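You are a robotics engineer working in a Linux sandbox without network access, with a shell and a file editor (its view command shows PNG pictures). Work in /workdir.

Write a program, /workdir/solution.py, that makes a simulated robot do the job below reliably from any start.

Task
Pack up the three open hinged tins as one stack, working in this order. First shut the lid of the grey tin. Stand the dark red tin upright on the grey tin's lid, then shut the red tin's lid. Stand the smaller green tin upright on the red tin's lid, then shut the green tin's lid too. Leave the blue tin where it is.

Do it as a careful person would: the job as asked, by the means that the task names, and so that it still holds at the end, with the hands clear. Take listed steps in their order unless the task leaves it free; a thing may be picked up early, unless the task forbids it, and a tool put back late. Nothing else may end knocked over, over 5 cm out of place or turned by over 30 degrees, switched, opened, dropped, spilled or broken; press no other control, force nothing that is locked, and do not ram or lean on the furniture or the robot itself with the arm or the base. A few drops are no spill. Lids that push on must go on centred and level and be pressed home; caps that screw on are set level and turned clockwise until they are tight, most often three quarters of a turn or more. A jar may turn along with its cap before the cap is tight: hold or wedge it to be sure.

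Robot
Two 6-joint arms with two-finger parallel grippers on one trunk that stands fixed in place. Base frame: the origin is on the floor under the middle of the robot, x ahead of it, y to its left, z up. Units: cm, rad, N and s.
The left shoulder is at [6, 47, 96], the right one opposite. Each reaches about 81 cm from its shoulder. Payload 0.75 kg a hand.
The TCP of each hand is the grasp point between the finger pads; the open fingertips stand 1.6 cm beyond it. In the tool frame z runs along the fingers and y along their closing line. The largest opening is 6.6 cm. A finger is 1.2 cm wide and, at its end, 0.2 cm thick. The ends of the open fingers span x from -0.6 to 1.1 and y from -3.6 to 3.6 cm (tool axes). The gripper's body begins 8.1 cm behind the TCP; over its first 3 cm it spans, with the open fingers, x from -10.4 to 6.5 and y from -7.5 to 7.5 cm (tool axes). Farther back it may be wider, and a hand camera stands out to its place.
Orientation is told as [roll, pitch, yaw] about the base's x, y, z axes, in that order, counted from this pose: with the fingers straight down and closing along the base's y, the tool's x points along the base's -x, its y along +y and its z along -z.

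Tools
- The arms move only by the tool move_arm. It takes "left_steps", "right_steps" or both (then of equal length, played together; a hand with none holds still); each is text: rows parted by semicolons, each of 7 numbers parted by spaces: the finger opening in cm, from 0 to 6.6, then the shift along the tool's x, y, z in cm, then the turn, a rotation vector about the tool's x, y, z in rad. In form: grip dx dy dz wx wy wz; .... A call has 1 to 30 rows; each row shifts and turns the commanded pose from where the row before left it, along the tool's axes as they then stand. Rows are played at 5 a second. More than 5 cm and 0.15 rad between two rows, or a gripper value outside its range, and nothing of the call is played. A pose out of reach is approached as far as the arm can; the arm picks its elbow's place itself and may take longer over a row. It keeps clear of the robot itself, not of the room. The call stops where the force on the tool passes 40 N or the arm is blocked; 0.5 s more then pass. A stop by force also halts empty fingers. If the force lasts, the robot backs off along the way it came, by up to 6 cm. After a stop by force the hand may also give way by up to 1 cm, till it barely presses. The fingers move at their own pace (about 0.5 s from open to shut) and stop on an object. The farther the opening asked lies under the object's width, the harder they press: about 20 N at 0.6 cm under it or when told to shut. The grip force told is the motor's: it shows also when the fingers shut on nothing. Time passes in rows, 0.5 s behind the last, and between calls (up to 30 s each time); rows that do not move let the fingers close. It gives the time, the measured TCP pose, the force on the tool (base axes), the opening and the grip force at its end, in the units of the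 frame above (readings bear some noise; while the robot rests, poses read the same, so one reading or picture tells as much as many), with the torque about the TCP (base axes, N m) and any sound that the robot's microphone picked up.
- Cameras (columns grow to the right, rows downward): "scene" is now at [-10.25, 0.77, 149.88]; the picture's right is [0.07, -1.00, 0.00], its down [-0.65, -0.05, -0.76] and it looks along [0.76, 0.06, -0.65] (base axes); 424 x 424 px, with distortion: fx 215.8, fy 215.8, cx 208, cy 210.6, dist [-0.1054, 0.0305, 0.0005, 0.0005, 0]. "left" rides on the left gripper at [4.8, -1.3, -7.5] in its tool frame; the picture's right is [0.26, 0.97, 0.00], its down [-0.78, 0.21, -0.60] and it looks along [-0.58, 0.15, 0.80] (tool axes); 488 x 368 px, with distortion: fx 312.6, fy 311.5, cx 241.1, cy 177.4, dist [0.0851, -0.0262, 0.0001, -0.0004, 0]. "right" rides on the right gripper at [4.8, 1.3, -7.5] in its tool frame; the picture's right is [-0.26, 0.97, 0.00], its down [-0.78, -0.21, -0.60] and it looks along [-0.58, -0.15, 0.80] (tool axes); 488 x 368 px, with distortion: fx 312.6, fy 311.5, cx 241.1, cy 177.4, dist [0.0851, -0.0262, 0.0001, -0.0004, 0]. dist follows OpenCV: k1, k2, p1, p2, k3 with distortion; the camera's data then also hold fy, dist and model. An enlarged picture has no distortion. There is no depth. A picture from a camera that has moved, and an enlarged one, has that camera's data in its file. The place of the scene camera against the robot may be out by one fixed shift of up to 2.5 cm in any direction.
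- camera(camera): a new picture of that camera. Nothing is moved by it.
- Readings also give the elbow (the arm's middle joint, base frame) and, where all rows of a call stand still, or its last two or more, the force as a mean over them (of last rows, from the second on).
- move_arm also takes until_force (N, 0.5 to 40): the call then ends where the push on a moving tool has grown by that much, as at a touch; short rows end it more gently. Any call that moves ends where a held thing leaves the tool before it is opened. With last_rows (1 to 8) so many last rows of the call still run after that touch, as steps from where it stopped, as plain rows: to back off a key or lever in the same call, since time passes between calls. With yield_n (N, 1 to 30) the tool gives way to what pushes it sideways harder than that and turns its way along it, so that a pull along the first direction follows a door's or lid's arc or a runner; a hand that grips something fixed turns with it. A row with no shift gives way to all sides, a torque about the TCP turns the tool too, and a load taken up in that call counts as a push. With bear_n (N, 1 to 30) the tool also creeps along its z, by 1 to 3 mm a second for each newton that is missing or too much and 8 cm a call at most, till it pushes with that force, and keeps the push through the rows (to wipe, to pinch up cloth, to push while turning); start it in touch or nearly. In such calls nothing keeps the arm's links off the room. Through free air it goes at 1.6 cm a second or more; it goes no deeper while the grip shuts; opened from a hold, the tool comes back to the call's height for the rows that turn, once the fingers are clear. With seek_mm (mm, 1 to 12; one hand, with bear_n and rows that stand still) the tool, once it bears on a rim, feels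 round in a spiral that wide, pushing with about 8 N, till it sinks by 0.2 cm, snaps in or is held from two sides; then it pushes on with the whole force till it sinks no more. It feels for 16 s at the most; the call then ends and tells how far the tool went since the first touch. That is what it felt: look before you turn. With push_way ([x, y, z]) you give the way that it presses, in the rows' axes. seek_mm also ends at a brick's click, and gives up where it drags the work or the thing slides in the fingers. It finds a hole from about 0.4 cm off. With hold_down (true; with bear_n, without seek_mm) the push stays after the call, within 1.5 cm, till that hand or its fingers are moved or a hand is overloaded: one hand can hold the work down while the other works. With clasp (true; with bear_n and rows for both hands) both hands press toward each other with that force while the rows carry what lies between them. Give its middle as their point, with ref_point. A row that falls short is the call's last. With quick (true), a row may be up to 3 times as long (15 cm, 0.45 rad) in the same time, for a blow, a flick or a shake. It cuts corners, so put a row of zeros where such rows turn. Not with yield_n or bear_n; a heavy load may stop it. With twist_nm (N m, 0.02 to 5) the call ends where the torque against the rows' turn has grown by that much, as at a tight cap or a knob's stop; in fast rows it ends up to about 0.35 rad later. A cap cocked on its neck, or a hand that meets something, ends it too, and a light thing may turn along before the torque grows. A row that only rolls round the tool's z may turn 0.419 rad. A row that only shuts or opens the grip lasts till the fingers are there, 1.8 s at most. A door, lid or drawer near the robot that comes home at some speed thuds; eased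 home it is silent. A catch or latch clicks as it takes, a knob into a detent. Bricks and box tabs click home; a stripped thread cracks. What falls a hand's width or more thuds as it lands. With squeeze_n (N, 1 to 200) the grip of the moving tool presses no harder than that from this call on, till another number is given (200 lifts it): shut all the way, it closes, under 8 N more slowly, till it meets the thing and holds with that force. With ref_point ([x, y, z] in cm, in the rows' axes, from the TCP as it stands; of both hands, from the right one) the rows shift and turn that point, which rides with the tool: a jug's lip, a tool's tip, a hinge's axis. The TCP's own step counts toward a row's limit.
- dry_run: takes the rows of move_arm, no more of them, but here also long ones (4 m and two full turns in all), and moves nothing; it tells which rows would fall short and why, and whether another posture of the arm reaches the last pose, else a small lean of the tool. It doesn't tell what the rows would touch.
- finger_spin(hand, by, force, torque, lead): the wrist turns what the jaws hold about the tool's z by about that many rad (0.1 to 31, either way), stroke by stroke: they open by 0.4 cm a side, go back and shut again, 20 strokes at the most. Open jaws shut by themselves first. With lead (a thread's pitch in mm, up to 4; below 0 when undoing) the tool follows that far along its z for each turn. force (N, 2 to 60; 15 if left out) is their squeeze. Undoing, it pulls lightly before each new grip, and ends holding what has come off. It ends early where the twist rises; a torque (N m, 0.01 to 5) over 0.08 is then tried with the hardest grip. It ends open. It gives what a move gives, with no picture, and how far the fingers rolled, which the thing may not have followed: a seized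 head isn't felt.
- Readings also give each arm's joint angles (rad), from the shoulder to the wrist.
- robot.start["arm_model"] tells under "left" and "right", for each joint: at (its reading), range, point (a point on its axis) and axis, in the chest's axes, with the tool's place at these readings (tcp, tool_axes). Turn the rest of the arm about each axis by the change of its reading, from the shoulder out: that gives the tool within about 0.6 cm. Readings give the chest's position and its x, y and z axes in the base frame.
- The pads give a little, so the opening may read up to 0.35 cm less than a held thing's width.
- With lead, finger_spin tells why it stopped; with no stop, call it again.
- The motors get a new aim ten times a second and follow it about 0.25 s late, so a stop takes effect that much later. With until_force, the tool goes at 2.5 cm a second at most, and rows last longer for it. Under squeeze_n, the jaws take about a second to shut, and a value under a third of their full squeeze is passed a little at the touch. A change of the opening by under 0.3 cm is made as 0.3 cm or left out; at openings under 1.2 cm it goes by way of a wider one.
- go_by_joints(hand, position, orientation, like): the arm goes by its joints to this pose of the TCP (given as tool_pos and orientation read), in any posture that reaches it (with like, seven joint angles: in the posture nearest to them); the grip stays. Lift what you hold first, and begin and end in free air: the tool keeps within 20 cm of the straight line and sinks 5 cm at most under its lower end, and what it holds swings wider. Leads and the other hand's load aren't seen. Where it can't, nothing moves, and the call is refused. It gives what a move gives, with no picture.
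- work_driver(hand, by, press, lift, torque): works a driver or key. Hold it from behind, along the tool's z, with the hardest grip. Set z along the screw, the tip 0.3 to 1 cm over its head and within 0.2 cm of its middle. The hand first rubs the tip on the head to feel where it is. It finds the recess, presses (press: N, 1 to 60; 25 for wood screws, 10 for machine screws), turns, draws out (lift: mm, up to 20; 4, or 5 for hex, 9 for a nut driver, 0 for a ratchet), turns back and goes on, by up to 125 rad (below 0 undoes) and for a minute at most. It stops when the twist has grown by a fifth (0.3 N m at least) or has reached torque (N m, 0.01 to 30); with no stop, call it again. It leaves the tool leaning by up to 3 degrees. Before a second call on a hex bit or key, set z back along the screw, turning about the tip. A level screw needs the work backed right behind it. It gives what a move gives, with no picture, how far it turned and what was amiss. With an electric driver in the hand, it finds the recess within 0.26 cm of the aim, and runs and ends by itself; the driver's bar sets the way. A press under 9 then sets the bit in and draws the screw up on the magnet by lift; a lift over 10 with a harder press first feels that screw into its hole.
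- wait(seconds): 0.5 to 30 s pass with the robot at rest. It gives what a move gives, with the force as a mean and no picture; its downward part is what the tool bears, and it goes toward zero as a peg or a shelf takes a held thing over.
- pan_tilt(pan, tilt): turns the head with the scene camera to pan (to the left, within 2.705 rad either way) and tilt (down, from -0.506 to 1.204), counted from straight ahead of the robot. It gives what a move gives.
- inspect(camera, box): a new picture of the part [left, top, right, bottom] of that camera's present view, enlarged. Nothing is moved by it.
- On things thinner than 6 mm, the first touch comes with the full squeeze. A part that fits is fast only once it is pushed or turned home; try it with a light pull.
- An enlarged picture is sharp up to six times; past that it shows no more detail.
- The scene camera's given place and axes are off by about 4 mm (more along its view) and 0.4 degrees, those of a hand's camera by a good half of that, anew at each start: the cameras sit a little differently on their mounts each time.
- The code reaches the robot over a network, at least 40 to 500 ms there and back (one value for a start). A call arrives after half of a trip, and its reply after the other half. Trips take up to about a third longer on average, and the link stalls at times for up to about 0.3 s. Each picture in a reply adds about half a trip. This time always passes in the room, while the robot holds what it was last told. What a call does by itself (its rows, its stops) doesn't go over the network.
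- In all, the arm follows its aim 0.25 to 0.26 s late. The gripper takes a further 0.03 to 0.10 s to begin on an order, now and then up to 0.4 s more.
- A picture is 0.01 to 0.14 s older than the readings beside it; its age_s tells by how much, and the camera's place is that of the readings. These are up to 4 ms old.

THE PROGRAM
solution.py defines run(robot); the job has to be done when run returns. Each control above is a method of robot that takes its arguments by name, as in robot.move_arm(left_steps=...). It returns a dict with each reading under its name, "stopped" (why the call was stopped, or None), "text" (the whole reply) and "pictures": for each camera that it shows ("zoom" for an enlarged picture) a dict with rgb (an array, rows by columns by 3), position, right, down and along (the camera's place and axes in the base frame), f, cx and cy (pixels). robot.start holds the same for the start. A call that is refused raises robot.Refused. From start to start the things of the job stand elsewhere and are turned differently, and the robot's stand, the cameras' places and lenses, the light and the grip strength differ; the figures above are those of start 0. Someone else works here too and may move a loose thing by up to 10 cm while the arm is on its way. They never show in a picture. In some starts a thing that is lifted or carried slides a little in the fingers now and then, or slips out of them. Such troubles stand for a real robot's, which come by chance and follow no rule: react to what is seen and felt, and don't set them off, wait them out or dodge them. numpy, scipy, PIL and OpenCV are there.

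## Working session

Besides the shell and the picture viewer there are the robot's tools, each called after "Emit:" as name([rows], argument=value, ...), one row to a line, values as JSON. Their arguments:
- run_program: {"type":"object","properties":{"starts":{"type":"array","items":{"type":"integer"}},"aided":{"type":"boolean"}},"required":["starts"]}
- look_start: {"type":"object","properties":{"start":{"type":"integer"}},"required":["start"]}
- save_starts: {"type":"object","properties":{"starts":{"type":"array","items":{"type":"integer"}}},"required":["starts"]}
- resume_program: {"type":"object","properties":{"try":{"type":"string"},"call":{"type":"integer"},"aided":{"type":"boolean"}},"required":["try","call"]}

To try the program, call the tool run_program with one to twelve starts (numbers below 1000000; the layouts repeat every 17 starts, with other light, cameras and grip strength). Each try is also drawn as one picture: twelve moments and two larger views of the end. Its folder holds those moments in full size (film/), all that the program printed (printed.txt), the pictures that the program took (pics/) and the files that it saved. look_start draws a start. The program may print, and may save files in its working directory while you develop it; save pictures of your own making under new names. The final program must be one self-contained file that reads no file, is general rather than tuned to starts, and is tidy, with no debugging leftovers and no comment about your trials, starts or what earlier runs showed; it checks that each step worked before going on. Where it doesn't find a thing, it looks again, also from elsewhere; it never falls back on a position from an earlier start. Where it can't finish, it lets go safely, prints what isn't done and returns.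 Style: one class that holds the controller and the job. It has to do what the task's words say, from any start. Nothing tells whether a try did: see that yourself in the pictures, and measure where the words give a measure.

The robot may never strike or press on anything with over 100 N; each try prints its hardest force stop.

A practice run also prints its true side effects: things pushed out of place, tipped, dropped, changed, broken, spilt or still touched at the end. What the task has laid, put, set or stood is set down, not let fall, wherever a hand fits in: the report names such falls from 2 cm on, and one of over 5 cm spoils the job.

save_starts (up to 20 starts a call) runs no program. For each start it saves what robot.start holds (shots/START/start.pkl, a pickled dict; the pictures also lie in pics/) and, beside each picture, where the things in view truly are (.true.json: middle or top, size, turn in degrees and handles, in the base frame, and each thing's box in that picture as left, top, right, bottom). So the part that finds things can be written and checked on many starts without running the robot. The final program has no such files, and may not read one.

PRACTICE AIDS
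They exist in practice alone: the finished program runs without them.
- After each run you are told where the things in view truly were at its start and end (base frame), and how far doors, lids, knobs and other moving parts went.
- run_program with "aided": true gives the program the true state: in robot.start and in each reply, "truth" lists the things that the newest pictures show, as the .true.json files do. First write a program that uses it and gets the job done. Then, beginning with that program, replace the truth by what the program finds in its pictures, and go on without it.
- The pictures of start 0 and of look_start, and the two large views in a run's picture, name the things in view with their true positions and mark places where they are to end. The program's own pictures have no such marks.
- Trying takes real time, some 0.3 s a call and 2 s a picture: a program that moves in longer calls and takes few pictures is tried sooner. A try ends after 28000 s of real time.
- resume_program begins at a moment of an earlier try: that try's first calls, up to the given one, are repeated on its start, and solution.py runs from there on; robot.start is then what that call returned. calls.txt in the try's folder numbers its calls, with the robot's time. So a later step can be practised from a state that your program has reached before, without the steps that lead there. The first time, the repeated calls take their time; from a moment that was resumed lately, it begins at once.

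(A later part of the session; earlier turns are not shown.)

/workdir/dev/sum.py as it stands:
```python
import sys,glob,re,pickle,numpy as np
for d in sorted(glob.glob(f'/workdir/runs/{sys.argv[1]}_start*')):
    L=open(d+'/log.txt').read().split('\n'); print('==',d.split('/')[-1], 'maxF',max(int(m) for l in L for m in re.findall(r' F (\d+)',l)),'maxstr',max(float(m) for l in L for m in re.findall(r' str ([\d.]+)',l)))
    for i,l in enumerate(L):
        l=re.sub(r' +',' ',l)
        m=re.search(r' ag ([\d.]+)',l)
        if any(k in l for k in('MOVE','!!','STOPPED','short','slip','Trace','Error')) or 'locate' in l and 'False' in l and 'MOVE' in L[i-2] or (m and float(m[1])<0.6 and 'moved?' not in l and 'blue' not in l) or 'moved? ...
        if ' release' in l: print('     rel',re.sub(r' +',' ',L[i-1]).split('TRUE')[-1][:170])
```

Emit:
run_program(starts=[42,43,44,45,49,50,39,40], aided=true)

```text
start 42: the program ran to its end; ended at 297 s after 212 calls; force stops 0; side effects: none; picture: runs/019_start42/film.png
truly, at the start (base frame, cm): pocket change tin lid middle [46.7, 15.0, 101.4], turned to 108.0 degrees (shut 0.0, open 108.0); mending tin middle [51.0, 33.0, 94.2], turned 90.0 degrees; mending tin lid middle [44.7, 33.0, 101.4], turned to 108.0 degrees (shut 0.0, open 108.0); plant label tin middle [50.3, -5.0, 94.7], turned 19.0 degrees; plant label tin lid middle [48.5, 0.3, 101.9], turned to 108.0 degrees (shut 0.0, open 108.0); thread spool middle [52.3, 28.1, 93.6], turned 97.0 degrees; pocket change tin middle [53.0, 15.0, 94.2], turned 90.0 degrees; thread spool middle [52.3, 32.4, 93.6], turned 83.0 degrees; plant label middle [50.3, -5.3, 92.0], turned 20.0 degrees
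truly, at the end (base frame, cm): pocket change tin lid middle [53.1, 15.1, 97.3], turned to -0.0 degrees (shut 0.0, open 108.0); mending tin middle [53.3, 15.1, 100.5], turned 90.0 degrees; mending tin lid middle [53.5, 15.1, 103.6], turned to -0.0 degrees (shut 0.0, open 108.0); plant label tin middle [53.6, 15.1, 107.3], turned 90.0 degrees; plant label tin lid middle [53.8, 15.1, 110.9], turned to -0.0 degrees (shut 0.0, open 108.0)
truly, parts that move: pocket change tin lid turns from 0 (shut) to 108 (open) degrees: 108 at the start, -0 to 108 on the way, -0 at the end; mending tin lid turns from 0 (shut) to 108 (open) degrees: 108 at the start, -0 to 108 on the way, -0 at the end; plant label tin lid turns from 0 (shut) to 108 (open) degrees: 108 at the start, -0 to 108 on the way, -0 at the end; food box cabinet drawer slides from 0 (shut) to 392 (open) mm: 0 at the start, 0 to 0 on the way, 0 at the end; flower bulb tin lid turns from 0 (shut) to 108 (open) degrees: -0 at the start, -0 to -0 on the way, -0 at the end; pan cabinet drawer slides from 0 (shut) to 392 (open) mm: 0 at the start, 0 to 0 on the way, 0 at the end
The three tins are stacked and shut.

start 43: the program ran to its end; ended at 219 s after 173 calls; force stops 0; side effects: none; picture: runs/019_start43/film.png
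truly, at the start (base frame, cm): pocket change tin lid middle [46.7, -10.4, 101.4], turned to 108.0 degrees (shut 0.0, open 108.0); mending tin middle [51.0, 7.6, 94.2], turned 90.0 degrees; mending tin lid middle [44.7, 7.6, 101.4], turned to 108.0 degrees (shut 0.0, open 108.0); plant label tin middle [44.3, -34.2, 94.7], turned 48.0 degrees; plant label tin lid middle [40.2, -30.4, 101.9], turned to 108.0 degrees (shut 0.0, open 108.0); pocket change tin middle [53.0, -10.4, 94.2], turned 90.0 degrees; pan cabinet drawer middle [48.5, 39.0, 77.0], slid to 0.0 (shut 0.0, open 39.2)
truly, at the end (base frame, cm): pocket change tin lid middle [53.2, -10.4, 97.3], turned to -0.0 degrees (shut 0.0, open 108.0); mending tin middle [53.2, -10.2, 100.5], turned 91.0 degrees; mending tin lid middle [53.4, -10.2, 103.6], turned to -0.0 degrees (shut 0.0, open 108.0); plant label tin middle [53.3, -10.1, 107.3], turned 92.0 degrees; plant label tin lid middle [53.5, -10.1, 110.9], turned to -0.0 degrees (shut 0.0, open 108.0)
truly, parts that move: pocket change tin lid turns from 0 (shut) to 108 (open) degrees: 108 at the start, -0 to 108 on the way, -0 at the end; mending tin lid turns from 0 (shut) to 108 (open) degrees: 108 at the start, -0 to 108 on the way, -0 at the end; plant label tin lid turns from 0 (shut) to 108 (open) degrees: 108 at the start, -0 to 108 on the way, -0 at the end; pan cabinet drawer slides from 0 (shut) to 392 (open) mm: 0 at the start, 0 to 0 on the way, 0 at the end; food box cabinet drawer slides from 0 (shut) to 392 (open) mm: 0 at the start, 0 to 0 on the way, 0 at the end; flower bulb tin lid turns from 0 (shut) to 108 (open) degrees: -0 at the start, -0 to -0 on the way, -0 at the end
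The three tins are stacked and shut.

start 44: the program ran to its end; ended at 294 s after 215 calls; force stops 0; side effects: none; picture: runs/019_start44/film.png
truly, at the start (base frame, cm): pocket change tin lid middle [28.5, 5.0, 101.4], turned to 108.0 degrees (shut 0.0, open 108.0); mending tin middle [32.8, 23.0, 94.2], turned 90.0 degrees; mending tin lid middle [26.5, 23.0, 101.4], turned to 108.0 degrees (shut 0.0, open 108.0); plant label tin middle [43.7, -21.3, 94.7], turned 54.0 degrees; plant label tin lid middle [39.1, -18.0, 101.9], turned to 108.0 degrees (shut 0.0, open 108.0); thread spool middle [34.1, 18.1, 93.6], turned 97.0 degrees; pan cabinet drawer middle [48.5, 39.0, 77.0], slid to 0.0 (shut 0.0, open 39.2)
truly, at the end (base frame, cm): pocket change tin lid middle [35.0, 5.0, 97.3], turned to -0.0 degrees (shut 0.0, open 108.0); mending tin middle [35.3, 4.9, 100.5], turned 89.0 degrees; mending tin lid middle [35.4, 4.9, 103.6], turned to -0.0 degrees (shut 0.0, open 108.0); plant label tin middle [35.5, 5.3, 107.3], turned 90.0 degrees; plant label tin lid middle [35.7, 5.3, 110.9], turned to -0.0 degrees (shut 0.0, open 108.0)
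truly, parts that move: pocket change tin lid turns from 0 (shut) to 108 (open) degrees: 108 at the start, -0 to 108 on the way, -0 at the end; mending tin lid turns from 0 (shut) to 108 (open) degrees: 108 at the start, -0 to 108 on the way, -0 at the end; plant label tin lid turns from 0 (shut) to 108 (open) degrees: 108 at the start, -0 to 108 on the way, -0 at the end; pan cabinet drawer slides from 0 (shut) to 392 (open) mm: 0 at the start, 0 to 0 on the way, 0 at the end; flower bulb tin lid turns from 0 (shut) to 108 (open) degrees: -0 at the start, -0 to -0 on the way, -0 at the end; food box cabinet drawer slides from 0 (shut) to 392 (open) mm: 0 at the start, 0 to 0 on the way, 0 at the end
The three tins are stacked and shut.

start 45: the program ran to its end; ended at 295 s after 220 calls; force stops 0; side effects: none; picture: runs/019_start45/film.png
truly, at the start (base frame, cm): pocket change tin lid middle [43.3, 5.0, 101.4], turned to 108.0 degrees (shut 0.0, open 108.0); mending tin middle [47.6, 23.0, 94.2], turned 90.0 degrees; mending tin lid middle [41.3, 23.0, 101.4], turned to 108.0 degrees (shut 0.0, open 108.0); plant label tin middle [45.9, -23.5, 94.7], turned -69.0 degrees; plant label tin lid middle [51.1, -21.5, 101.9], turned to 108.0 degrees (shut 0.0, open 108.0); plant label middle [47.4, -22.7, 92.0], turned -69.0 degrees
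truly, at the end (base frame, cm): pocket change tin lid middle [49.8, 5.0, 97.3], turned to -0.0 degrees (shut 0.0, open 108.0); mending tin middle [51.2, 12.1, 100.5], turned 95.0 degrees; mending tin lid middle [51.4, 12.1, 103.6], turned to -0.0 degrees (shut 0.0, open 108.0); plant label tin middle [52.0, 12.3, 107.3], turned 96.0 degrees; plant label tin lid middle [52.2, 12.3, 110.9], turned to -0.0 degrees (shut 0.0, open 108.0)
truly, parts that move: pocket change tin lid turns from 0 (shut) to 108 (open) degrees: 108 at the start, -0 to 108 on the way, -0 at the end; mending tin lid turns from 0 (shut) to 108 (open) degrees: 108 at the start, -0 to 108 on the way, -0 at the end; plant label tin lid turns from 0 (shut) to 108 (open) degrees: 108 at the start, -0 to 108 on the way, -0 at the end; flower bulb tin lid turns from 0 (shut) to 108 (open) degrees: -0 at the start, -0 to -0 on the way, -0 at the end; food box cabinet drawer slides from 0 (shut) to 392 (open) mm: 0 at the start, 0 to 0 on the way, 0 at the end; pan cabinet drawer slides from 0 (shut) to 392 (open) mm: 0 at the start, 0 to 0 on the way, 0 at the end
The three tins are stacked and shut.

start 49: the program ran to its end; ended at 267 s after 182 calls; force stops 0; side effects: none; picture: runs/019_start49/film.png
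truly, at the start (base frame, cm): pocket change tin lid middle [40.4, 5.0, 101.4], turned to 108.0 degrees (shut 0.0, open 108.0); mending tin middle [44.7, 23.0, 94.2], turned 90.0 degrees; mending tin lid middle [38.4, 23.0, 101.4], turned to 108.0 degrees (shut 0.0, open 108.0); plant label tin middle [45.5, -23.4, 94.7], turned 92.0 degrees; plant label tin lid middle [39.9, -23.6, 101.9], turned to 108.0 degrees (shut 0.0, open 108.0); thread spool middle [46.0, 18.1, 93.6], turned 97.0 degrees; pan cabinet drawer middle [48.5, 39.0, 77.0], slid to 0.0 (shut 0.0, open 39.2)
truly, at the end (base frame, cm): pocket change tin lid middle [46.8, 5.0, 97.3], turned to -0.0 degrees (shut 0.0, open 108.0); mending tin middle [47.2, 4.7, 100.5], turned 90.0 degrees; mending tin lid middle [47.4, 4.7, 103.6], turned to -0.0 degrees (shut 0.0, open 108.0); plant label tin middle [48.0, 4.5, 107.3], turned 90.0 degrees; plant label tin lid middle [48.2, 4.5, 110.9], turned to -0.0 degrees (shut 0.0, open 108.0)
truly, parts that move: pocket change tin lid turns from 0 (shut) to 108 (open) degrees: 108 at the start, -0 to 108 on the way, -0 at the end; mending tin lid turns from 0 (shut) to 108 (open) degrees: 108 at the start, -0 to 108 on the way, -0 at the end; plant label tin lid turns from 0 (shut) to 108 (open) degrees: 108 at the start, -0 to 108 on the way, -0 at the end; pan cabinet drawer slides from 0 (shut) to 392 (open) mm: 0 at the start, 0 to 0 on the way, 0 at the end; flower bulb tin lid turns from 0 (shut) to 108 (open) degrees: -0 at the start, -0 to -0 on the way, -0 at the end; food box cabinet drawer slides from 0 (shut) to 392 (open) mm: 0 at the start, 0 to 0 on the way, 0 at the end
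The three tins are stacked and shut.

start 50: the program ran to its end; ended at 282 s after 206 calls; force stops 0; side effects: none; picture: runs/019_start50/film.png
truly, at the start (base frame, cm): pocket change tin lid middle [46.7, 10.0, 101.4], turned to 108.0 degrees (shut 0.0, open 108.0); mending tin middle [51.0, 28.0, 94.2], turned 90.0 degrees; mending tin lid middle [44.7, 28.0, 101.4], turned to 108.0 degrees (shut 0.0, open 108.0); plant label tin middle [49.7, -9.4, 94.7], turned 61.0 degrees; plant label tin lid middle [44.8, -6.7, 101.9], turned to 108.0 degrees (shut 0.0, open 108.0); thread spool middle [52.3, 23.1, 93.6], turned 97.0 degrees; thread spool middle [52.3, 27.4, 93.6], turned 83.0 degrees; pocket change tin middle [53.0, 10.0, 94.2], turned 90.0 degrees
truly, at the end (base frame, cm): pocket change tin lid middle [53.2, 10.0, 97.3], turned to -0.0 degrees (shut 0.0, open 108.0); mending tin middle [53.3, 9.7, 100.5], turned 90.0 degrees; mending tin lid middle [53.5, 9.7, 103.6], turned to -0.0 degrees (shut 0.0, open 108.0); plant label tin middle [53.9, 9.5, 107.3], turned 90.0 degrees; plant label tin lid middle [54.1, 9.5, 110.9], turned to -0.0 degrees (shut 0.0, open 108.0)
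truly, parts that move: pocket change tin lid turns from 0 (shut) to 108 (open) degrees: 108 at the start, -0 to 108 on the way, -0 at the end; mending tin lid turns from 0 (shut) to 108 (open) degrees: 108 at the start, -0 to 108 on the way, -0 at the end; plant label tin lid turns from 0 (shut) to 108 (open) degrees: 108 at the start, -0 to 108 on the way, -0 at the end; microwave start button slides from 0 (shut) to 2 (open) mm: -0 at the start, -0 to -0 on the way, -0 at the end; food box cabinet drawer slides from 0 (shut) to 392 (open) mm: 0 at the start, 0 to 0 on the way, 0 at the end; flower bulb tin lid turns from 0 (shut) to 108 (open) degrees: -0 at the start, -0 to -0 on the way, -0 at the end; pan cabinet drawer slides from 0 (shut) to 392 (open) mm: 0 at the start, 0 to 0 on the way, 0 at the end
the blue tin cannot be found
The three tins are stacked and shut.

start 39: the program ran to its end; ended at 306 s after 223 calls; force stops 0; side effects: none; picture: runs/019_start39/film.png
truly, at the start (base frame, cm): pocket change tin lid middle [32.1, 5.0, 101.4], turned to 108.0 degrees (shut 0.0, open 108.0); mending tin middle [36.4, 23.0, 94.2], turned 90.0 degrees; mending tin lid middle [30.1, 23.0, 101.4], turned to 108.0 degrees (shut 0.0, open 108.0); plant label tin middle [40.3, -14.2, 94.7], turned -10.0 degrees; plant label tin lid middle [41.3, -8.7, 101.9], turned to 108.0 degrees (shut 0.0, open 108.0); thread spool middle [37.7, 22.4, 93.6], turned 83.0 degrees; thread spool middle [37.7, 18.1, 93.6], turned 97.0 degrees; plant label middle [39.8, -16.4, 92.0], turned -10.0 degrees; plant label middle [40.1, -14.5, 92.0], turned -9.0 degrees; plant label middle [40.4, -12.5, 92.0], turned -10.0 degrees; pan cabinet drawer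 middle [48.5, 39.0, 77.0], slid to 0.0 (shut 0.0, open 39.2)
truly, at the end (base frame, cm): pocket change tin lid middle [38.6, 5.0, 97.3], turned to -0.0 degrees (shut 0.0, open 108.0); mending tin middle [38.9, 5.2, 100.5], turned 91.0 degrees; mending tin lid middle [39.1, 5.2, 103.6], turned to -0.0 degrees (shut 0.0, open 108.0); plant label tin middle [39.5, 5.4, 107.3], turned 92.0 degrees; plant label tin lid middle [39.8, 5.4, 110.9], turned to -0.0 degrees (shut 0.0, open 108.0)
truly, parts that move: pocket change tin lid turns from 0 (shut) to 108 (open) degrees: 108 at the start, -0 to 108 on the way, -0 at the end; mending tin lid turns from 0 (shut) to 108 (open) degrees: 108 at the start, -0 to 108 on the way, -0 at the end; plant label tin lid turns from 0 (shut) to 108 (open) degrees: 108 at the start, -0 to 108 on the way, -0 at the end; pan cabinet drawer slides from 0 (shut) to 392 (open) mm: 0 at the start, 0 to 0 on the way, 0 at the end; flower bulb tin lid turns from 0 (shut) to 108 (open) degrees: -0 at the start, -0 to -0 on the way, -0 at the end; food box cabinet drawer slides from 0 (shut) to 392 (open) mm: 0 at the start, 0 to 0 on the way, 0 at the end
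The three tins are stacked and shut.

start 40: the program ran to its end; ended at 346 s after 205 calls; force stops 0; side effects: none; picture: runs/019_start40/film.png
truly, at the start (base frame, cm): pocket change tin lid middle [42.9, 10.0, 101.4], turned to 108.0 degrees (shut 0.0, open 108.0); mending tin middle [47.2, 28.0, 94.2], turned 90.0 degrees; mending tin lid middle [40.9, 28.0, 101.4], turned to 108.0 degrees (shut 0.0, open 108.0); plant label tin middle [54.7, -18.3, 94.7], turned 113.0 degrees; plant label tin lid middle [49.5, -20.5, 101.9], turned to 108.0 degrees (shut 0.0, open 108.0); thread spool middle [48.5, 23.1, 93.6], turned 97.0 degrees
truly, at the end (base frame, cm): pocket change tin lid middle [49.4, 10.0, 97.3], turned to -0.0 degrees (shut 0.0, open 108.0); mending tin middle [49.8, 10.1, 100.5], turned 91.0 degrees; mending tin lid middle [50.0, 10.1, 103.6], turned to -0.0 degrees (shut 0.0, open 108.0); plant label tin middle [50.5, 10.3, 107.3], turned 91.0 degrees; plant label tin lid middle [50.7, 10.3, 110.9], turned to -0.0 degrees (shut 0.0, open 108.0)
truly, parts that move: pocket change tin lid turns from 0 (shut) to 108 (open) degrees: 108 at the start, -0 to 108 on the way, -0 at the end; mending tin lid turns from 0 (shut) to 108 (open) degrees: 108 at the start, -0 to 108 on the way, -0 at the end; plant label tin lid turns from 0 (shut) to 108 (open) degrees: 108 at the start, -0 to 108 on the way, -0 at the end; flower bulb tin lid turns from 0 (shut) to 108 (open) degrees: -0 at the start, -0 to -0 on the way, -0 at the end; food box cabinet drawer slides from 0 (shut) to 392 (open) mm: 0 at the start, 0 to 0 on the way, 0 at the end; pan cabinet drawer slides from 0 (shut) to 392 (open) mm: 0 at the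 start, 0 to 0 on the way, 0 at the end
The three tins are stacked and shut.
```

```bash
cd /workdir && python3 dev/sum.py 019; grep -n "" runs/019_start45/log.txt | sed -e 's/  */ /g' | awk '/STACK red/{f=1} f{print} /STACK green/{exit}' | cut -c1-210 | head -90
```

```text
== 019_start39 maxF 21 maxstr 0.76
 68.5 MOVE red left  z [-0.5 -0.26 -0.83] x [ 0.87 -0.15 -0.48] 6.0
     rel  [38.8, 5.2] foot 97.85 yaw 91.0 tilt 1 lid 108.0 w 0.67
 162.5 MOVE green right  z [ 0.17 0. -0.98] x [-0.98 -0. -0.17] 4.4
     rel  [37.4, -18.6] foot 91.55 yaw 92.0 tilt 1 lid 108.0 w 0.23
 208.1 MOVE green right  z [ 0.94 -0.1 -0.33] x [0.34 0.27 0.9 ] 6.0
     rel  [39.5, 5.4] foot 104.15 yaw 91.0 tilt 2 lid 108.0 w 0.64
== 019_start40 maxF 23 maxstr 1.09
 80.2 MOVE red left  z [-0.64 -0.22 -0.73] x [-0.77 0.19 0.61] 6.0
     rel  [49.8, 10.2] foot 97.75 yaw 91.0 tilt 0 lid 107.9 w 0.66
 187.1 MOVE green right  z [ 0.34 -0.29 -0.89] x [-0.94 -0.1 -0.33] 6.0
     rel  [46.2, -11.1] foot 91.45 yaw 90.0 tilt 1 lid 108.0 w 0.66
 236.0 MOVE green left  z [-0.87 -0.14 -0.48] x [ 0.5 -0.24 -0.83] 6.0
 245.7 locate#61 left False [-0.69 1.98 1.64] [0. 0. 0.]
     rel  [50.4, 10.3] foot 104.05 yaw 91.0 tilt 0 lid 106.7 w 0.66
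== 019_start42 maxF 33 maxstr 1.07
 68.1 MOVE red left  z [-0.5 -0.25 -0.83] x [-0.87 0.15 0.48] 6.0
     rel  [53.2, 15.1] foot 97.85 yaw 90.0 tilt 2 lid 108.0 w 0.66
 159.6 MOVE green right  z [ 0.64 0. -0.77] x [-0.77 -0. -0.64] 4.4
     rel  [48.6, -7.3] foot 91.45 yaw 90.0 tilt 0 lid 108.0 w 0.24
 206.6 MOVE green left  z [-0.87 -0.15 -0.48] x [ 0.5 -0.25 -0.83] 6.0
 214.4 locate#63 left False [1.5 1.73 1.24] [0. 0. 0.]
     rel  [53.4, 15.1] foot 104.15 yaw 90.0 tilt 1 lid 108.0 w 0.64
== 019_start43 maxF 28 maxstr 0.88
 58.9 MOVE red right  z [ 0.87 -0.16 -0.47] x [-0.5 -0.28 -0.82] 6.0
 66.7 locate#29 right False [1.2 0.68 1.8 ] [0. 0. 0.]
     rel  [53.2, -10.2] foot 97.85 yaw 90.0 tilt 2 lid 108.0 w 0.65
 137.5 MOVE green right  z [ 0.94 -0.11 -0.32] x [-0.34 -0.31 -0.89] 6.0
 144.0 locate#50 right False [1.2 0.68 1.8 ] [0. 0. 0.]
     rel  [53.3, -10.1] foot 104.25 yaw 92.0 tilt 2 lid 108.0 w 0.65
== 019_start44 maxF 21 maxstr 0.79
 67.2 MOVE red left  z [-0.34 -0.28 -0.9 ] x [ 0.94 -0.1 -0.33] 6.0
     rel  [35.2, 5.0] foot 97.75 yaw 89.0 tilt 0 lid 107.7 w 0.65
 153.3 MOVE green right  z [ 0.17 -0.29 -0.94] x [-0.98 -0.05 -0.17] 6.0
     rel  [44.2, -20.0] foot 91.45 yaw 88.0 tilt 0 lid 108.0 w 0.65
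 195.3 MOVE green right  z [ 0.87 -0.15 -0.48] x [0.5 0.26 0.83] 6.0
     rel  [35.4, 5.4] foot 104.05 yaw 89.0 tilt 1 lid 108.0 w 0.65
== 019_start45 maxF 27 maxstr 1.14
 62.5 MOVE red left  z [-0.64 -0.23 -0.73] x [-0.77 0.19 0.61] 6.0
 93.4 held#38 red [51.34 5.05 97.93] yaw 90.4 tilt 2.5 lid 108.3 ag 0.56 TRUE [50.1, 5.0] foot 97.85 yaw 91.0 tilt 1 lid 108.0 w 0.65
     rel  [49.9, 5.0] foot 97.85 yaw 90.0 tilt 2 lid 108.0 w 0.65
 146.5 MOVE green right  z [ 0.34 0. -0.94] x [-0.94 -0. -0.34] 4.4
 157.9 locate#51 right False [ 1.24 -0.39 0.57] [0. 0. 0.]
     rel  [42.5, -15.7] foot 91.85 yaw 90.0 tilt 7 lid 92.0 w 0.24
 200.3 MOVE green left  z [-0.94 -0.1 -0.33] x [ 0.34 -0.27 -0.9 ] 6.0
 208.9 locate#63 left False [ 1.9 0.1 -0.01] [0. 0. 0.]
 233.2 moved?#71 True red [52. 5.07 97.68] yaw 90.0 tilt 0.0 lid 1.1 ag 0.00 TRUE [51.2, 12.1] foot 97.75 yaw 95.0 tilt 0 lid -0.0 w 0.65
 233.2 again#72 red [53.32 12.28 97.68] yaw 95.4 tilt 0.0 lid 1.1 ag 1.00 TRUE [51.2, 12.1] foot 97.75 yaw 95.0 tilt 0 lid -0.0 w 0.65
     rel  [51.9, 12.3] foot 104.05 yaw 96.0 tilt 0 lid 108.0 w 0.65
== 019_start49 maxF 26 maxstr 0.79
 70.7 MOVE red left  z [-0.64 -0.23 -0.73] x [-0.77 0.19 0.61] 6.0
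     rel  [47.2, 4.7] foot 97.75 yaw 90.0 tilt 0 lid 108.0 w 0.66
 162.3 MOVE green right  z [ 0.94 -0.1 -0.33] x [0.34 0.28 0.9 ] 6.0
     rel  [47.9, 4.5] foot 104.05 yaw 91.0 tilt 1 lid 108.0 w 0.66
== 019_start50 maxF 23 maxstr 0.88
 18.7 !! search RuntimeError('the blue tin cannot be found')
 75.1 MOVE red left  z [-0.64 -0.23 -0.73] x [-0.77 0.2 0.61] 6.0
 95.6 held#41 red [53.12 28. 94.52] yaw 90.1 tilt 0.8 lid 107.9 ag 0.54 TRUE [50.8, 28.0] foot 94.25 yaw 90.0 tilt 1 lid 108.0 w 0.64
 103.4 held#45 red [ 55.14 9.57 100.95] yaw 90.5 tilt 0.5 lid 108.3 ag 0.55 TRUE [52.8, 9.7] foot 100.55 yaw 91.0 tilt 1 lid 108.0 w 0.64
 105.7 held#47 red [55.48 9.83 99.13] yaw 90.3 tilt 0.7 lid 108.4 ag 0.56 TRUE [53.0, 9.9] foot 98.85 yaw 90.0 tilt 1 lid 108.0 w 0.64
     rel  [53.3, 9.7] foot 97.75 yaw 90.0 tilt 0 lid 108.0 w 0.64
 157.2 MOVE green right  z [ 0.5 -0.26 -0.83] x [-0.87 -0.15 -0.48] 6.0
     rel  [47.7, -9.8] foot 91.55 yaw 90.0 tilt 1 lid 108.0 w 0.64
 196.1 MOVE green left  z [-0.94 -0.1 -0.33] x [ 0.34 -0.28 -0.9 ] 6.0
 203.7 locate#67 left False [2.37 0.06 0.66] [0. 0. 0.]
     rel  [53.9, 9.5] foot 104.05 yaw 90.0 tilt 1 lid 108.0 w 0.64
45: 62.5 STACK red grey call 53
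46: 62.5 MOVE red left [ 0. 6.8 11.95] z [-0.64 -0.23 -0.73] x [-0.77 0.19 0.61] 6.0
47: 68.9 mv l [ 41.04 27.75 108.47] err [-0.46 0.19 0.4 ] 1.0 F 8 str 0.00
48: 68.9 locate#29 left True [2.04 0.37 0.07] [-2.36 2.81 4.12]
49: 72.2 mv l [ 41.04 27.75 108.47] err [-0.07 0.04 -0.47] 0.9 F 13 str 0.00
50: 72.2 moved?#30 False red [49.45 23.24 91.41] yaw 89.9 tilt 0.0 lid 107.4 ag 0.88 TRUE [47.6, 23.0] foot 91.45 yaw 90.0 tilt 0 lid 108.0 
51: 74.0 mv l [ 41.84 25.49 105.92] err [ 0.2 -0.04 0.68] 0.8 F 8 str 0.00
52: 74.9 mv l [ 41.84 25.49 105.92] err [-0.01 -0.06 -0.04] 0.3 F 7 str 0.00
53: 74.9 moved?#31 False red [49.45 23.24 91.41] yaw 89.9 tilt 0.0 lid 107.4 ag 0.87 TRUE [47.6, 23.0] foot 91.45 yaw 90.0 tilt 0 lid 108.0 
54: 77.0 mv l [ 42.65 23.24 103.36] err [-0.06 0.11 -0.03] 0.1 F 8 str 0.00
55: 78.6 jaws l 0.0 0.65 32.9
56: 80.1 mv l [ 42.61 23.3 106.08] err [-0.07 0.02 -1.55] 2.1 F 12 str 0.00
57: 81.4 mv l [ 42.61 23.3 106.08] err [ 0.07 -0.1 -0.46] 1.0 F 11 str 0.00
58: 81.4 held#32 red [49.06 23.09 93.83] yaw 90.2 tilt 1.6 lid 107.4 ag 0.78 TRUE [47.5, 22.9] foot 93.65 yaw 90.0 tilt 2 lid 108.0 w 0.65
59: 81.4 moved?#33 False grey [51.53 5.04 91.41] yaw 90.1 tilt 0.0 lid 0.5 ag 0.97 TRUE [49.6, 5.0] foot 91.45 yaw 90.0 tilt 0 lid -0.0 w 0.65
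60: 84.0 mv l [ 42.81 22.08 112.48] err [-0.27 0.24 0.6 ] 0.9 F 13 str 0.00
61: 84.8 mv l [ 42.81 22.08 112.48] err [-0.2 0.13 0.64] 1.0 F 18 str 0.00
62: 85.8 mv l [ 42.81 22.08 112.48] err [-0.04 -0.07 0.07] 0.1 F 15 str 0.00
63: 85.8 held#34 red [ 49.11 21.72 100.84] yaw 89.6 tilt 1.6 lid 107.7 ag 0.84 TRUE [47.5, 21.5] foot 100.55 yaw 89.0 tilt 2 lid 108.0 w 0.65
64: 85.8 moved?#35 False grey [51.53 5.04 91.41] yaw 90.1 tilt 0.0 lid 0.5 ag 1.00 TRUE [49.6, 5.0] foot 91.45 yaw 90.0 tilt 0 lid -0.0 w 0.65
65: 89.4 mv l [ 44.86 5.34 112.01] err [ 0.11 -0.08 -0.03] 0.4 F 24 str 0.35
66: 89.4 held#36 red [ 51.36 4.87 100.46] yaw 89.2 tilt 0.4 lid 108.1 ag 0.78 TRUE [49.9, 4.9] foot 99.95 yaw 90.0 tilt 1 lid 108.0 w 0.65
67: 89.4 moved?#37 False grey [51.53 5.04 91.41] yaw 90.1 tilt 0.0 lid 0.5 ag 1.00 TRUE [49.6, 5.0] foot 91.45 yaw 90.0 tilt 0 lid -0.0 w 0.65
68: 91.3 mv l [ 45.06 5.35 110.76] err [ 0.25 -0.2 0.16] 0.2 F 11 str 0.29
69: 92.2 mv l [ 45.06 5.35 110.76] err [ 0.3 -0.19 -0.88] 0.5 F 19 str 0.23
70: 93.4 mv l [ 45.06 5.35 110.76] err [ 0.15 -0.13 -0.85] 0.7 F 20 str 0.22
71: 93.4 held#38 red [51.34 5.05 97.93] yaw 90.4 tilt 2.5 lid 108.3 ag 0.56 TRUE [50.1, 5.0] foot 97.85 yaw 91.0 tilt 1 lid 108.0 w 0.65
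72: 95.1 mv l [ 44.87 5.32 110.97] err [-0.1 -0.02 -0.04] 0.9 F 23 str 0.20
73: 95.1 held#39 red [51.55 5.04 99.44] yaw 89.9 tilt 0.9 lid 108.2 ag 0.88 TRUE [49.9, 5.0] foot 99.05 yaw 90.0 tilt 1 lid 108.0 w 0.65
74: 95.1 touching [ 44.77 5.3 110.93] [17.0, -14.6, 5.5]
75: 99.0 touched [ 44.62 5.37 109.59] [14.6, -13.3, 8.9]
76: 99.0 held#40 red [51.37 4.99 98.19] yaw 89.6 tilt 0.7 lid 108.0 ag 1.00 TRUE [49.9, 5.0] foot 97.85 yaw 90.0 tilt 2 lid 108.0 w 0.65
77: 99.0 release TRUE [49.9, 5.0] foot 97.85 yaw 90.0 tilt 2 lid 108.0
78: 102.7 mv l [ 44.63 5.4 112.97] err [-0.15 0.15 -0.16] 0.0 F 13 str 0.24
79: 104.2 mv l [ 43.35 8.3 116.17] err [ 0.09 -0.34 -0.53] 0.4 F 8 str 0.25
80: 107.9 mv l [ 29.9 47.11 118. ] err [0.15 0.41 0.44] 2.5 F 15 str 0.74
81: 109.4 track#41 True green [ 47.84 -23.78 91.41] yaw -68.6 tilt 0.0 lid 109.0 ag 0.97 TRUE [45.9, -23.5] foot 91.45 yaw -69.0 tilt 0 lid 108.0 
82: 109.4 track#42 True red [51.87 5.06 97.68] yaw 89.9 tilt 0.0 lid 106.8 ag 0.98 TRUE [50.0, 5.0] foot 97.75 yaw 90.0 tilt 0 lid 106.8 
83: 109.4 track#43 True grey [51.52 5.08 91.41] yaw 90.3 tilt 0.0 lid 0.0 ag 1.00 lid -0.0 
84: 109.4 track#44 True blue [73.9 5.07 91.41] yaw -89.6 tilt 0.0 lid 0.0 ag 0.95 
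85: 109.4 SHUT red call 92
86: 115.4 mv l [ 36.03 6.24 114.9 ] err [-0.3 0.53 -0.64] 1.4 F 17 str 0.00
87: 115.4 moved?#45 False red [51.87 5.06 97.68] yaw 89.9 tilt 0.0 lid 106.8 ag 0.56 TRUE [50.0, 5.0] foot 97.75 yaw 90.0 tilt 0 lid 106.8 
88: 117.2 mv l [ 38.8 5.5 111.9] err [-0.22 -0.34 0.14] 0.3 F 16 str 0.00
89: 117.2 tab#46 0.77 [-0.06 -0.42 0.65]
90: 119.3 jaws l 0.0 0.0 25.7
91: 120.8 mv l [ 40.89 5.5 112.58] err [ 0.03 0.06 -0.11] 0.1 F 19 str 0.00
92: 122.8 mv l [ 44.31 5.49 113.36] err [-0.08 -0.19 0.05] 0.3 F 21 str 0.18
93: 124.5 mv l [ 46.5 5.49 113.35] err [-0.03 0.14 -0.06] 0.5 F 21 str 0.28
94: 126.0 mv l [ 44.89 5.49 113.37] err [ 0.59 -0.52 -0.65] 0.6 F 16 str 0.25
95: 127.5 mv l [ 44.81 5.49 111.36] err [ 0.1 -0.02 -0.68] 0.6 F 22 str 0.03
96: 129.4 mv l [ 47.72 5.49 110.92] err [-0.65 0.51 1.43] 1.1 F 20 str 0.15
97: 131.5 mv l [ 50.4 5.23 111.48] err [ 0.03 -0.09 -0.06] 0.3 F 22 str 0.42
98: 133.1 mv l [ 51.45 5.23 109.93] err [ 0.07 -0.12 0.44] 0.2 F 10 str 0.43
99: 134.8 mv l [ 51.98 5.23 108.29] err [ 0.1 -0.14 0.23] 0.3 F 8 str 0.34
100: 136.3 ~ heard: thud
101: 136.3 mv l [ 52.05 5.23 107.02] err [-0.01 -0.05 -0.14] 0.1 F 8 str 0.24
102: 137.6 mv l [ 51.92 5.23 106.07] err [ 0.08 0.13 -0.17] 0.3 F 10 str 0.18
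103: 139.1 mv l [ 52. 5.36 108.4 ] err [-0.02 0.06 -1.08] 1.0 F 16 str 0.29
104: 140.7 mv l [ 49.54 5.87 112.29] err [ 0.28 -0.21 -1.45] 1.3 F 9 str 0.34
105: 144.8 mv l [ 29.9 47.11 118. ] err [0.15 0.65 0.44] 2.6 F 14 str 0.75
106: 146.5 track#47 True green [ 47.85 -23.79 91.4 ] yaw -67.6 tilt 0.0 lid 106.0 ag 0.90 TRUE [45.9, -23.5] foot 91.45 yaw -69.0 tilt 0 lid 108.0 
107: 146.5 track#48 True red [51.97 5.07 97.68] yaw 90.1 tilt 0.0 lid 1.2 ag 1.00 TRUE [50.0, 5.0] foot 97.75 yaw 90.0 tilt 0 lid -0.0 
108: 146.5 track#49 True grey [51.53 5.08 91.41] yaw 90.5 tilt 0.0 lid 0.0 ag 1.00 lid -0.0 
109: 146.5 track#50 True blue [73.91 5.08 91.41] yaw -89.6 tilt 0.0 lid 0.0 ag 0.89 
110: 146.5 STACK green red call 116
```

View /workdir/runs/019_start45/film.png

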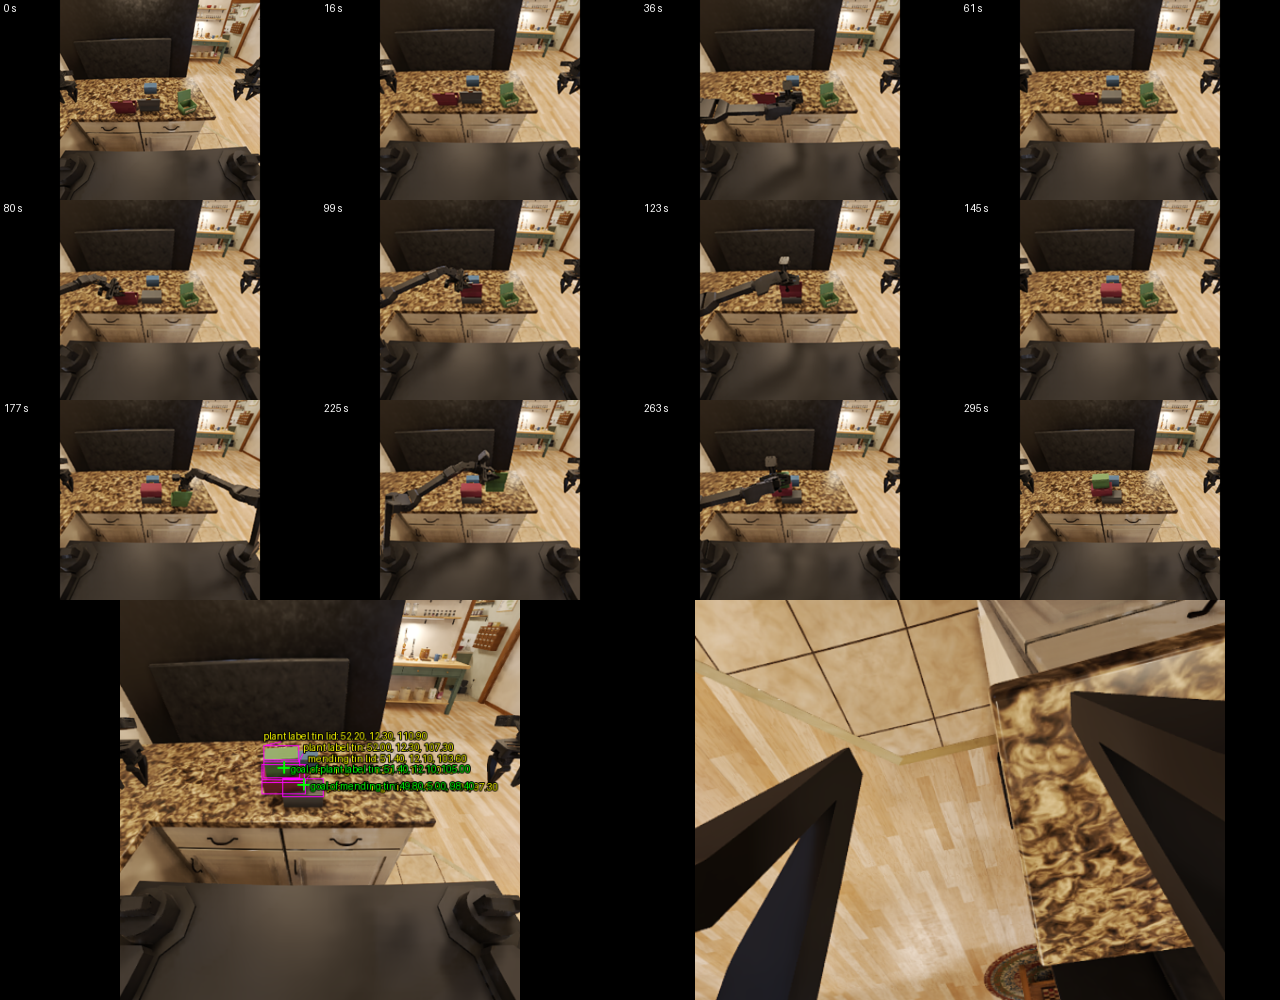

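```bash
cd /workdir && sed -e 's/  */ /g' runs/019_start45/log.txt | awk '/STACK green/{f=1} f{print} /SHUT green/{exit}' | cut -c1-200 | grep -v 'track.*blue' | sed -n '12,90p'
```

```text
 165.3 mv r [ 44.29 -25.26 96.4 ] err [-0.03 0.21 0.42] 0.5 F 9 str 0.00
 166.2 mv r [ 44.29 -25.26 96.4 ] err [ 0.04 -0.03 0. ] 0.5 F 7 str 0.00
 167.8 jaws r 0.0 0.24 32.8
 169.3 mv r [ 44.4 -25.38 99.18] err [-0.11 -0.02 -1.23] 1.5 F 10 str 0.00
 170.6 mv r [ 44.4 -25.38 99.18] err [ 0. -0.06 -0.56] 1.1 F 9 str 0.00
 170.6 held#54 green [ 47.67 -23.29 94.37] yaw -66.9 tilt 1.3 lid 106.1 ag 1.00 TRUE [46.5, -23.2] foot 93.65 yaw -67.0 tilt 1 lid 108.0 w 0.24
 177.2 mv r [ 47.94 -15.28 98.37] err [ 0.18 -0.33 1.89] 2.3 F 19 str 0.18
 178.4 mv r [ 47.94 -15.28 98.37] err [-0.01 0.04 0.11] 0.2 F 10 str 0.19
 178.4 held#55 green [ 43.7 -14.84 93.5 ] yaw 90.0 tilt 6.7 lid 105.6 ag 0.88 TRUE [42.8, -14.8] foot 92.95 yaw 90.0 tilt 1 lid 91.7 w 0.24
 180.3 mv r [ 47.62 -16.32 98.45] err [ 0.04 0.48 -1.05] 1.9 F 19 str 0.00
 181.6 mv r [ 47.62 -16.32 98.45] err [-0.1 -0.05 -0.64] 0.9 F 19 str 0.00
 182.4 mv r [ 47.62 -16.32 98.45] err [-0.06 -0.14 -0.34] 0.6 F 11 str 0.00
 182.4 held#56 green [ 44.25 -16.34 92.46] yaw 90.5 tilt 1.1 lid 105.4 ag 0.90 TRUE [42.7, -16.2] foot 92.25 yaw 91.0 tilt 7 lid 91.9 w 0.24
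 183.7 mv r [ 47.21 -16.21 98.71] err [ 0.32 -0.16 0.55] 0.4 F 20 str 0.00
 184.5 mv r [ 47.21 -16.21 98.71] err [0.04 0.02 0.19] 0.4 F 20 str 0.00
 184.5 held#57 green [ 44.24 -15.93 92.99] yaw 90.6 tilt 0.9 lid 105.3 ag 0.82 TRUE [42.4, -15.8] foot 92.95 yaw 90.0 tilt 8 lid 92.0 w 0.24
 184.5 touching [ 47.24 -16.19 98.9 ] [17.1, 9.7, 1.3]
 188.3 touched [ 47.32 -16.14 97.78] [11.9, 7.2, 6.2]
 188.3 held#58 green [ 44.24 -15.95 92.01] yaw 90.9 tilt 0.6 lid 105.0 ag 0.93 TRUE [42.5, -15.7] foot 91.85 yaw 90.0 tilt 7 lid 92.0 w 0.24
 188.3 release TRUE [42.5, -15.7] foot 91.85 yaw 90.0 tilt 7 lid 92.0
 192.7 mv r [ 47.29 -16.1 101.29] err [-0.14 -0.09 -1.48] 1.5 F 8 str 0.00
 194.3 mv r [ 46.7 -17.67 105.46] err [-0.23 0.25 0.11] 0.3 F 9 str 0.04
 198.0 mv r [ 29.24 -47.38 118.58] err [-0.25 -0.39 0.46] 2.3 F 10 str 0.75
 200.3 track#59 True green [ 44.66 -16.01 91.41] yaw 89.4 tilt 0.0 lid 106.8 ag 0.89 TRUE [42.8, -15.8] foot 91.45 yaw 89.0 tilt 0 lid 107.5 
 200.3 track#60 True red [52. 5.07 97.68] yaw 90.0 tilt 0.0 lid 1.1 ag 1.00 TRUE [50.0, 5.0] foot 97.75 yaw 90.0 tilt 0 lid -0.0 
 200.3 track#61 True grey [51.53 5.09 91.41] yaw 90.4 tilt 0.0 lid 0.0 ag 1.00 lid -0.0 
 200.3 STACK green red call 151
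 200.3 MOVE green left [ 0. 5.94 12.02] z [-0.94 -0.1 -0.33] x [ 0.34 -0.27 -0.9 ] 6.0
 208.9 mv l [ 38.1 -9.36 105.72] err [-0.09 0.19 -0.68] 1.3 F 19 str 0.50
 208.9 locate#63 left False [ 1.9 0.1 -0.01] [0. 0. 0.]
 211.7 mv l [ 38.1 -9.36 105.72] err [-0.1 -0.1 -0.2] 0.3 F 17 str 0.50
 211.7 moved?#64 False green [ 44.66 -16.01 91.41] yaw 89.4 tilt 0.0 lid 106.8 ag 0.97 TRUE [42.8, -15.8] foot 91.45 yaw 89.0 tilt 0 lid 107.5 
 213.7 mv l [ 38.41 -12.65 104.57] err [0.24 0.23 0.06] 0.3 F 21 str 0.53
 213.7 moved?#65 False green [ 44.66 -16.01 91.41] yaw 89.4 tilt 0.0 lid 106.8 ag 0.97 TRUE [42.8, -15.8] foot 91.45 yaw 89.0 tilt 0 lid 107.5 
 215.7 mv l [ 38.72 -15.95 103.42] err [ 0.04 -0.15 0.12] 0.2 F 23 str 0.59
 217.4 jaws l 0.0 0.66 32.6
 218.9 mv l [ 38.83 -16.2 106.38] err [ 0.04 -0.02 -1.81] 1.6 F 16 str 0.68
 220.2 mv l [ 38.83 -16.2 106.38] err [ 0.09 -0.09 -1.29] 1.1 F 10 str 0.70
 221.4 mv l [ 38.83 -16.2 106.38] err [ 0.12 -0.15 -0.84] 0.6 F 10 str 0.71
 221.4 held#66 green [ 43.72 -15.98 93.55] yaw 90.6 tilt 5.6 lid 106.9 ag 1.00 TRUE [42.6, -15.9] foot 92.95 yaw 92.0 tilt 7 lid 108.0 w 0.65
 221.4 moved?#67 False red [52. 5.07 97.68] yaw 90.0 tilt 0.0 lid 1.1 ag 0.56 TRUE [50.0, 5.0] foot 97.75 yaw 90.0 tilt 0 lid -0.0 w 0.65
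 224.8 mv l [ 40.83 -10.84 118.57] err [-0.23 0.25 0.51] 0.7 F 11 str 1.08
 225.7 mv l [ 40.83 -10.84 118.57] err [-0.29 0.33 0.81] 0.8 F 16 str 1.10
 226.6 mv l [ 40.83 -10.84 118.57] err [-0.14 0.42 1.42] 1.2 F 27 str 1.14
 227.8 mv l [ 40.83 -10.84 118.57] err [0.03 0.18 0.7 ] 0.6 F 16 str 1.14
 227.8 held#68 green [ 45.94 -10.51 107.5 ] yaw 91.1 tilt 4.3 lid 107.3 ag 0.91 TRUE [44.6, -10.4] foot 106.95 yaw 91.0 tilt 5 lid 108.0 w 0.65
 227.8 moved?#69 False red [52. 5.07 97.68] yaw 90.0 tilt 0.0 lid 1.1 ag 1.00 TRUE [50.0, 5.0] foot 97.75 yaw 90.0 tilt 0 lid -0.0 w 0.65
 231.6 mv l [ 46.05 4.89 118.11] err [ 0.76 -0.57 -1.85] 1.7 F 24 str 0.13
 233.2 mv l [ 46.05 4.89 118.11] err [-0.07 0.09 0.17] 0.3 F 23 str 0.10
 233.2 held#70 green [ 51.88 5.25 107.13] yaw 90.1 tilt 0.6 lid 107.7 ag 0.86 TRUE [50.4, 5.3] foot 106.55 yaw 91.0 tilt 0 lid 108.0 w 0.65
 233.2 moved?#71 True red [52. 5.07 97.68] yaw 90.0 tilt 0.0 lid 1.1 ag 0.00 TRUE [51.2, 12.1] foot 97.75 yaw 95.0 tilt 0 lid -0.0 w 0.65
 233.2 again#72 red [53.32 12.28 97.68] yaw 95.4 tilt 0.0 lid 1.1 ag 1.00 TRUE [51.2, 12.1] foot 97.75 yaw 95.0 tilt 0 lid -0.0 w 0.65
 236.3 mv l [ 47.47 11.35 117.9 ] err [-0.02 -0.02 0.25] 0.4 F 20 str 0.00
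 236.3 held#73 green [ 53.33 12.32 107.11] yaw 96.0 tilt 0.6 lid 108.1 ag 0.82 TRUE [51.9, 12.3] foot 106.55 yaw 96.0 tilt 0 lid 108.0 w 0.65
 236.3 moved?#74 False red [53.32 12.28 97.68] yaw 95.4 tilt 0.0 lid 1.1 ag 0.97 TRUE [51.2, 12.1] foot 97.75 yaw 95.0 tilt 0 lid -0.0 w 0.65
 238.2 mv l [ 47.52 11.28 116.64] err [-0.23 0.23 0.66] 0.6 F 15 str 0.00
 239.1 mv l [ 47.52 11.28 116.64] err [-0.26 0.25 0.49] 0.8 F 8 str 0.00
 240.0 mv l [ 47.52 11.28 116.64] err [-0.21 0.17 0.14] 0.1 F 16 str 0.00
 240.0 held#75 green [ 53.08 12.47 105.7 ] yaw 95.6 tilt 0.5 lid 108.2 ag 0.86 TRUE [51.7, 12.5] foot 105.15 yaw 96.0 tilt 1 lid 108.0 w 0.65
 240.0 touching [ 47.31 11.45 116.78] [-13.3, 6.0, -7.3]
 243.8 touched [ 47.4 11.33 115.59] [6.1, -0.9, 7.4]
 243.8 held#76 green [ 53.46 12.32 104.54] yaw 95.3 tilt 0.4 lid 108.2 ag 0.86 TRUE [51.9, 12.3] foot 104.05 yaw 96.0 tilt 0 lid 108.0 w 0.65
 243.8 release TRUE [51.9, 12.3] foot 104.05 yaw 96.0 tilt 0 lid 108.0
 247.5 mv l [ 47.37 11.34 118.87] err [ 0.08 -0.05 -0.96] 1.1 F 14 str 0.00
 249.3 mv l [ 46.49 15.48 120.39] err [ 0.42 -0.31 -0.5 ] 0.9 F 14 str 0.00
 254.0 mv l [ 29.9 47.11 118. ] err [ 0.03 0.4 -0.05] 1.7 F 7 str 0.74
 255.5 track#77 True green [ 54.28 12.49 103.96] yaw 96.0 tilt 0.0 lid 109.6 ag 1.00 TRUE [52.0, 12.3] foot 104.05 yaw 96.0 tilt 0 lid 108.0 
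 255.5 track#78 True red [53.31 12.31 97.69] yaw 95.5 tilt 0.0 lid 0.0 ag 1.00 TRUE [51.2, 12.1] foot 97.75 yaw 95.0 tilt 0 lid -0.0 
 255.5 track#79 True grey [51.54 5.05 91.42] yaw 90.7 tilt 0.0 lid 0.0 ag 0.97 lid -0.0 
 255.5 SHUT green call 194
```

```bash
cd /workdir/runs/019_start45 && ls; ls film; awk '{print substr($0,1,110)}' calls.txt | sed -n '126,136p;168,178p'; sed -e 's/  */ /g' log.txt | awk '/STACK green/{f=1} f{print}' | head -12 | cut -c1-180
```

```text
calls.txt
film
film.png
hull.pkl
log.txt
pics
printed.txt
rec.pkl
solution.py
00_0s.png
01_16s.png
02_36s.png
03_61s.png
04_80s.png
05_99s.png
06_123s.png
07_145s.png
08_177s.png
09_225s.png
10_263s.png
11_295s.png
126 166.2 s move_arm
127 167.8 s move_arm
128 169.3 s move_arm
129 170.6 s move_arm
130 170.8 s inspect
131 177.2 s move_arm
132 178.4 s move_arm
133 178.6 s inspect
134 180.3 s move_arm
135 181.6 s move_arm
136 182.4 s move_arm
168 226.6 s move_arm
169 227.8 s move_arm
170 228.0 s inspect
171 228.4 s inspect
172 231.6 s move_arm
173 233.2 s move_arm
174 233.4 s inspect
175 233.9 s inspect
176 234.2 s inspect
177 236.3 s move_arm
178 236.5 s inspect
 146.5 STACK green red call 116
 146.5 stopover 4 None 0.7s
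 146.5 stopover 2 green [ 44. -16. 91.41] yaw 90.1 tilt 0.0 lid 106.0 5.2s
 146.5 MOVE green right [ 0. -3.85 5. ] z [ 0.34 0. -0.94] x [-0.94 -0. -0.34] 4.4
 157.9 mv r [ 43.38 -23.05 102.98] err [-0.26 -0.33 0.04] 0.7 F 12 str 0.11
 157.9 locate#51 right False [ 1.24 -0.39 0.57] [0. 0. 0.]
 159.9 moved?#52 False green [ 47.85 -23.79 91.4 ] yaw -67.6 tilt 0.0 lid 106.0 ag 0.90 TRUE [45.9, -23.5] foot 91.45 yaw -69.0 tilt 0 lid 108.0 
 161.7 mv r [ 43.83 -24.15 99.69] err [0.17 0.35 0.48] 0.3 F 6 str 0.00
 162.6 mv r [ 43.83 -24.15 99.69] err [-0.11 0.09 -0.45] 0.4 F 7 str 0.00
 163.5 mv r [ 43.83 -24.15 99.69] err [ 0.04 -0.21 -0.49] 0.6 F 2 str 0.00
 163.5 moved?#53 False green [ 47.85 -23.79 91.4 ] yaw -67.6 tilt 0.0 lid 106.0 ag 0.91 TRUE [45.9, -23.5] foot 91.45 yaw -69.0 tilt 0 lid 108.0 
 165.3 mv r [ 44.29 -25.26 96.4 ] err [-0.03 0.21 0.42] 0.5 F 9 str 0.00
```

```bash
cd /workdir && cat dev/show.py; python3 dev/show.py 019_start45 54 55 58 68 70 71
```

```text
"""show.py RUN idx... : draws the logged pictures with fit (green) and hidden mask (blue tint)"""
import sys,pickle; sys.path.insert(0,'/workdir'); sys.path.insert(0,'/workdir/dev')
from lib import *
def load(run): return pickle.load(open(f'/workdir/runs/{run}/rec.pkl','rb'))
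def pic(r):
    p=dict(r['pic']); p['rgb']=cv2.imdecode(r['png'],1); p['hidden']=np.float32(cv2.imdecode(r['hid'],0))
    p['smooth']=cv2.GaussianBlur(p['rgb'].astype(np.float32),(0,0),0.7); p['votes']=TinStacker.colour_votes(p['rgb'])[0]; return p
def wire(im,p,tin,col):
    for b in parts_of(tin)[:2]:
        px=project(p,corners_of(b))[0]
        for i in range(8):
            for j in range(i):
                if np.abs(CORNERS[i]-CORNERS[j]).sum()==2: cv2.line(im,tuple(np.int32(px[i]*16).tolist()),tuple(np.int32(px[j]*16).tolist()),col,1,cv2.LINE_AA,4)
def render(r,label='',hid=True):
    p=pic(r); im=p['rgb'].copy()
    if hid:
        cs=cv2.findContours(np.uint8(p['hidden']),cv2.RETR_LIST,cv2.CHAIN_APPROX_NONE)[0]; cv2.drawContours(im,cs,-1,(60,120,255),1)
    if 'fit' in r: wire(im,p,Tin(*r['fit']),(0,255,0))
    cv2.putText(im,label,(4,18),0,0.6,(255,255,0),2); return im
def sheet(ims,out,cols=3,w=440):
    ims=[cv2.resize(i,(w,int(w*i.shape[0]/i.shape[1])),interpolation=cv2.INTER_AREA) for i in ims]
    h=max(i.shape[0] for i in ims); rows=-(-len(ims)//cols); S=np.zeros((rows*h,min(cols,len(ims))*w,3),np.uint8)
    for k,i in enumerate(ims): S[k//cols*h:k//cols*h+i.shape[0],k%cols*w:k%cols*w+w]=i
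    cv2.imwrite('/workdir/pics/'+out,S[...,::-1])
if __name__=='__main__':
    ims=[]
    for a in sys.argv[1:]:
        if 'start' in a: rec=load(a); run=a
        else: r=rec[int(a)]; ims.append(render(r,f"{run[4:]} #{a} {r.get('tag','')}"))
    sheet(ims,'s.png')
```

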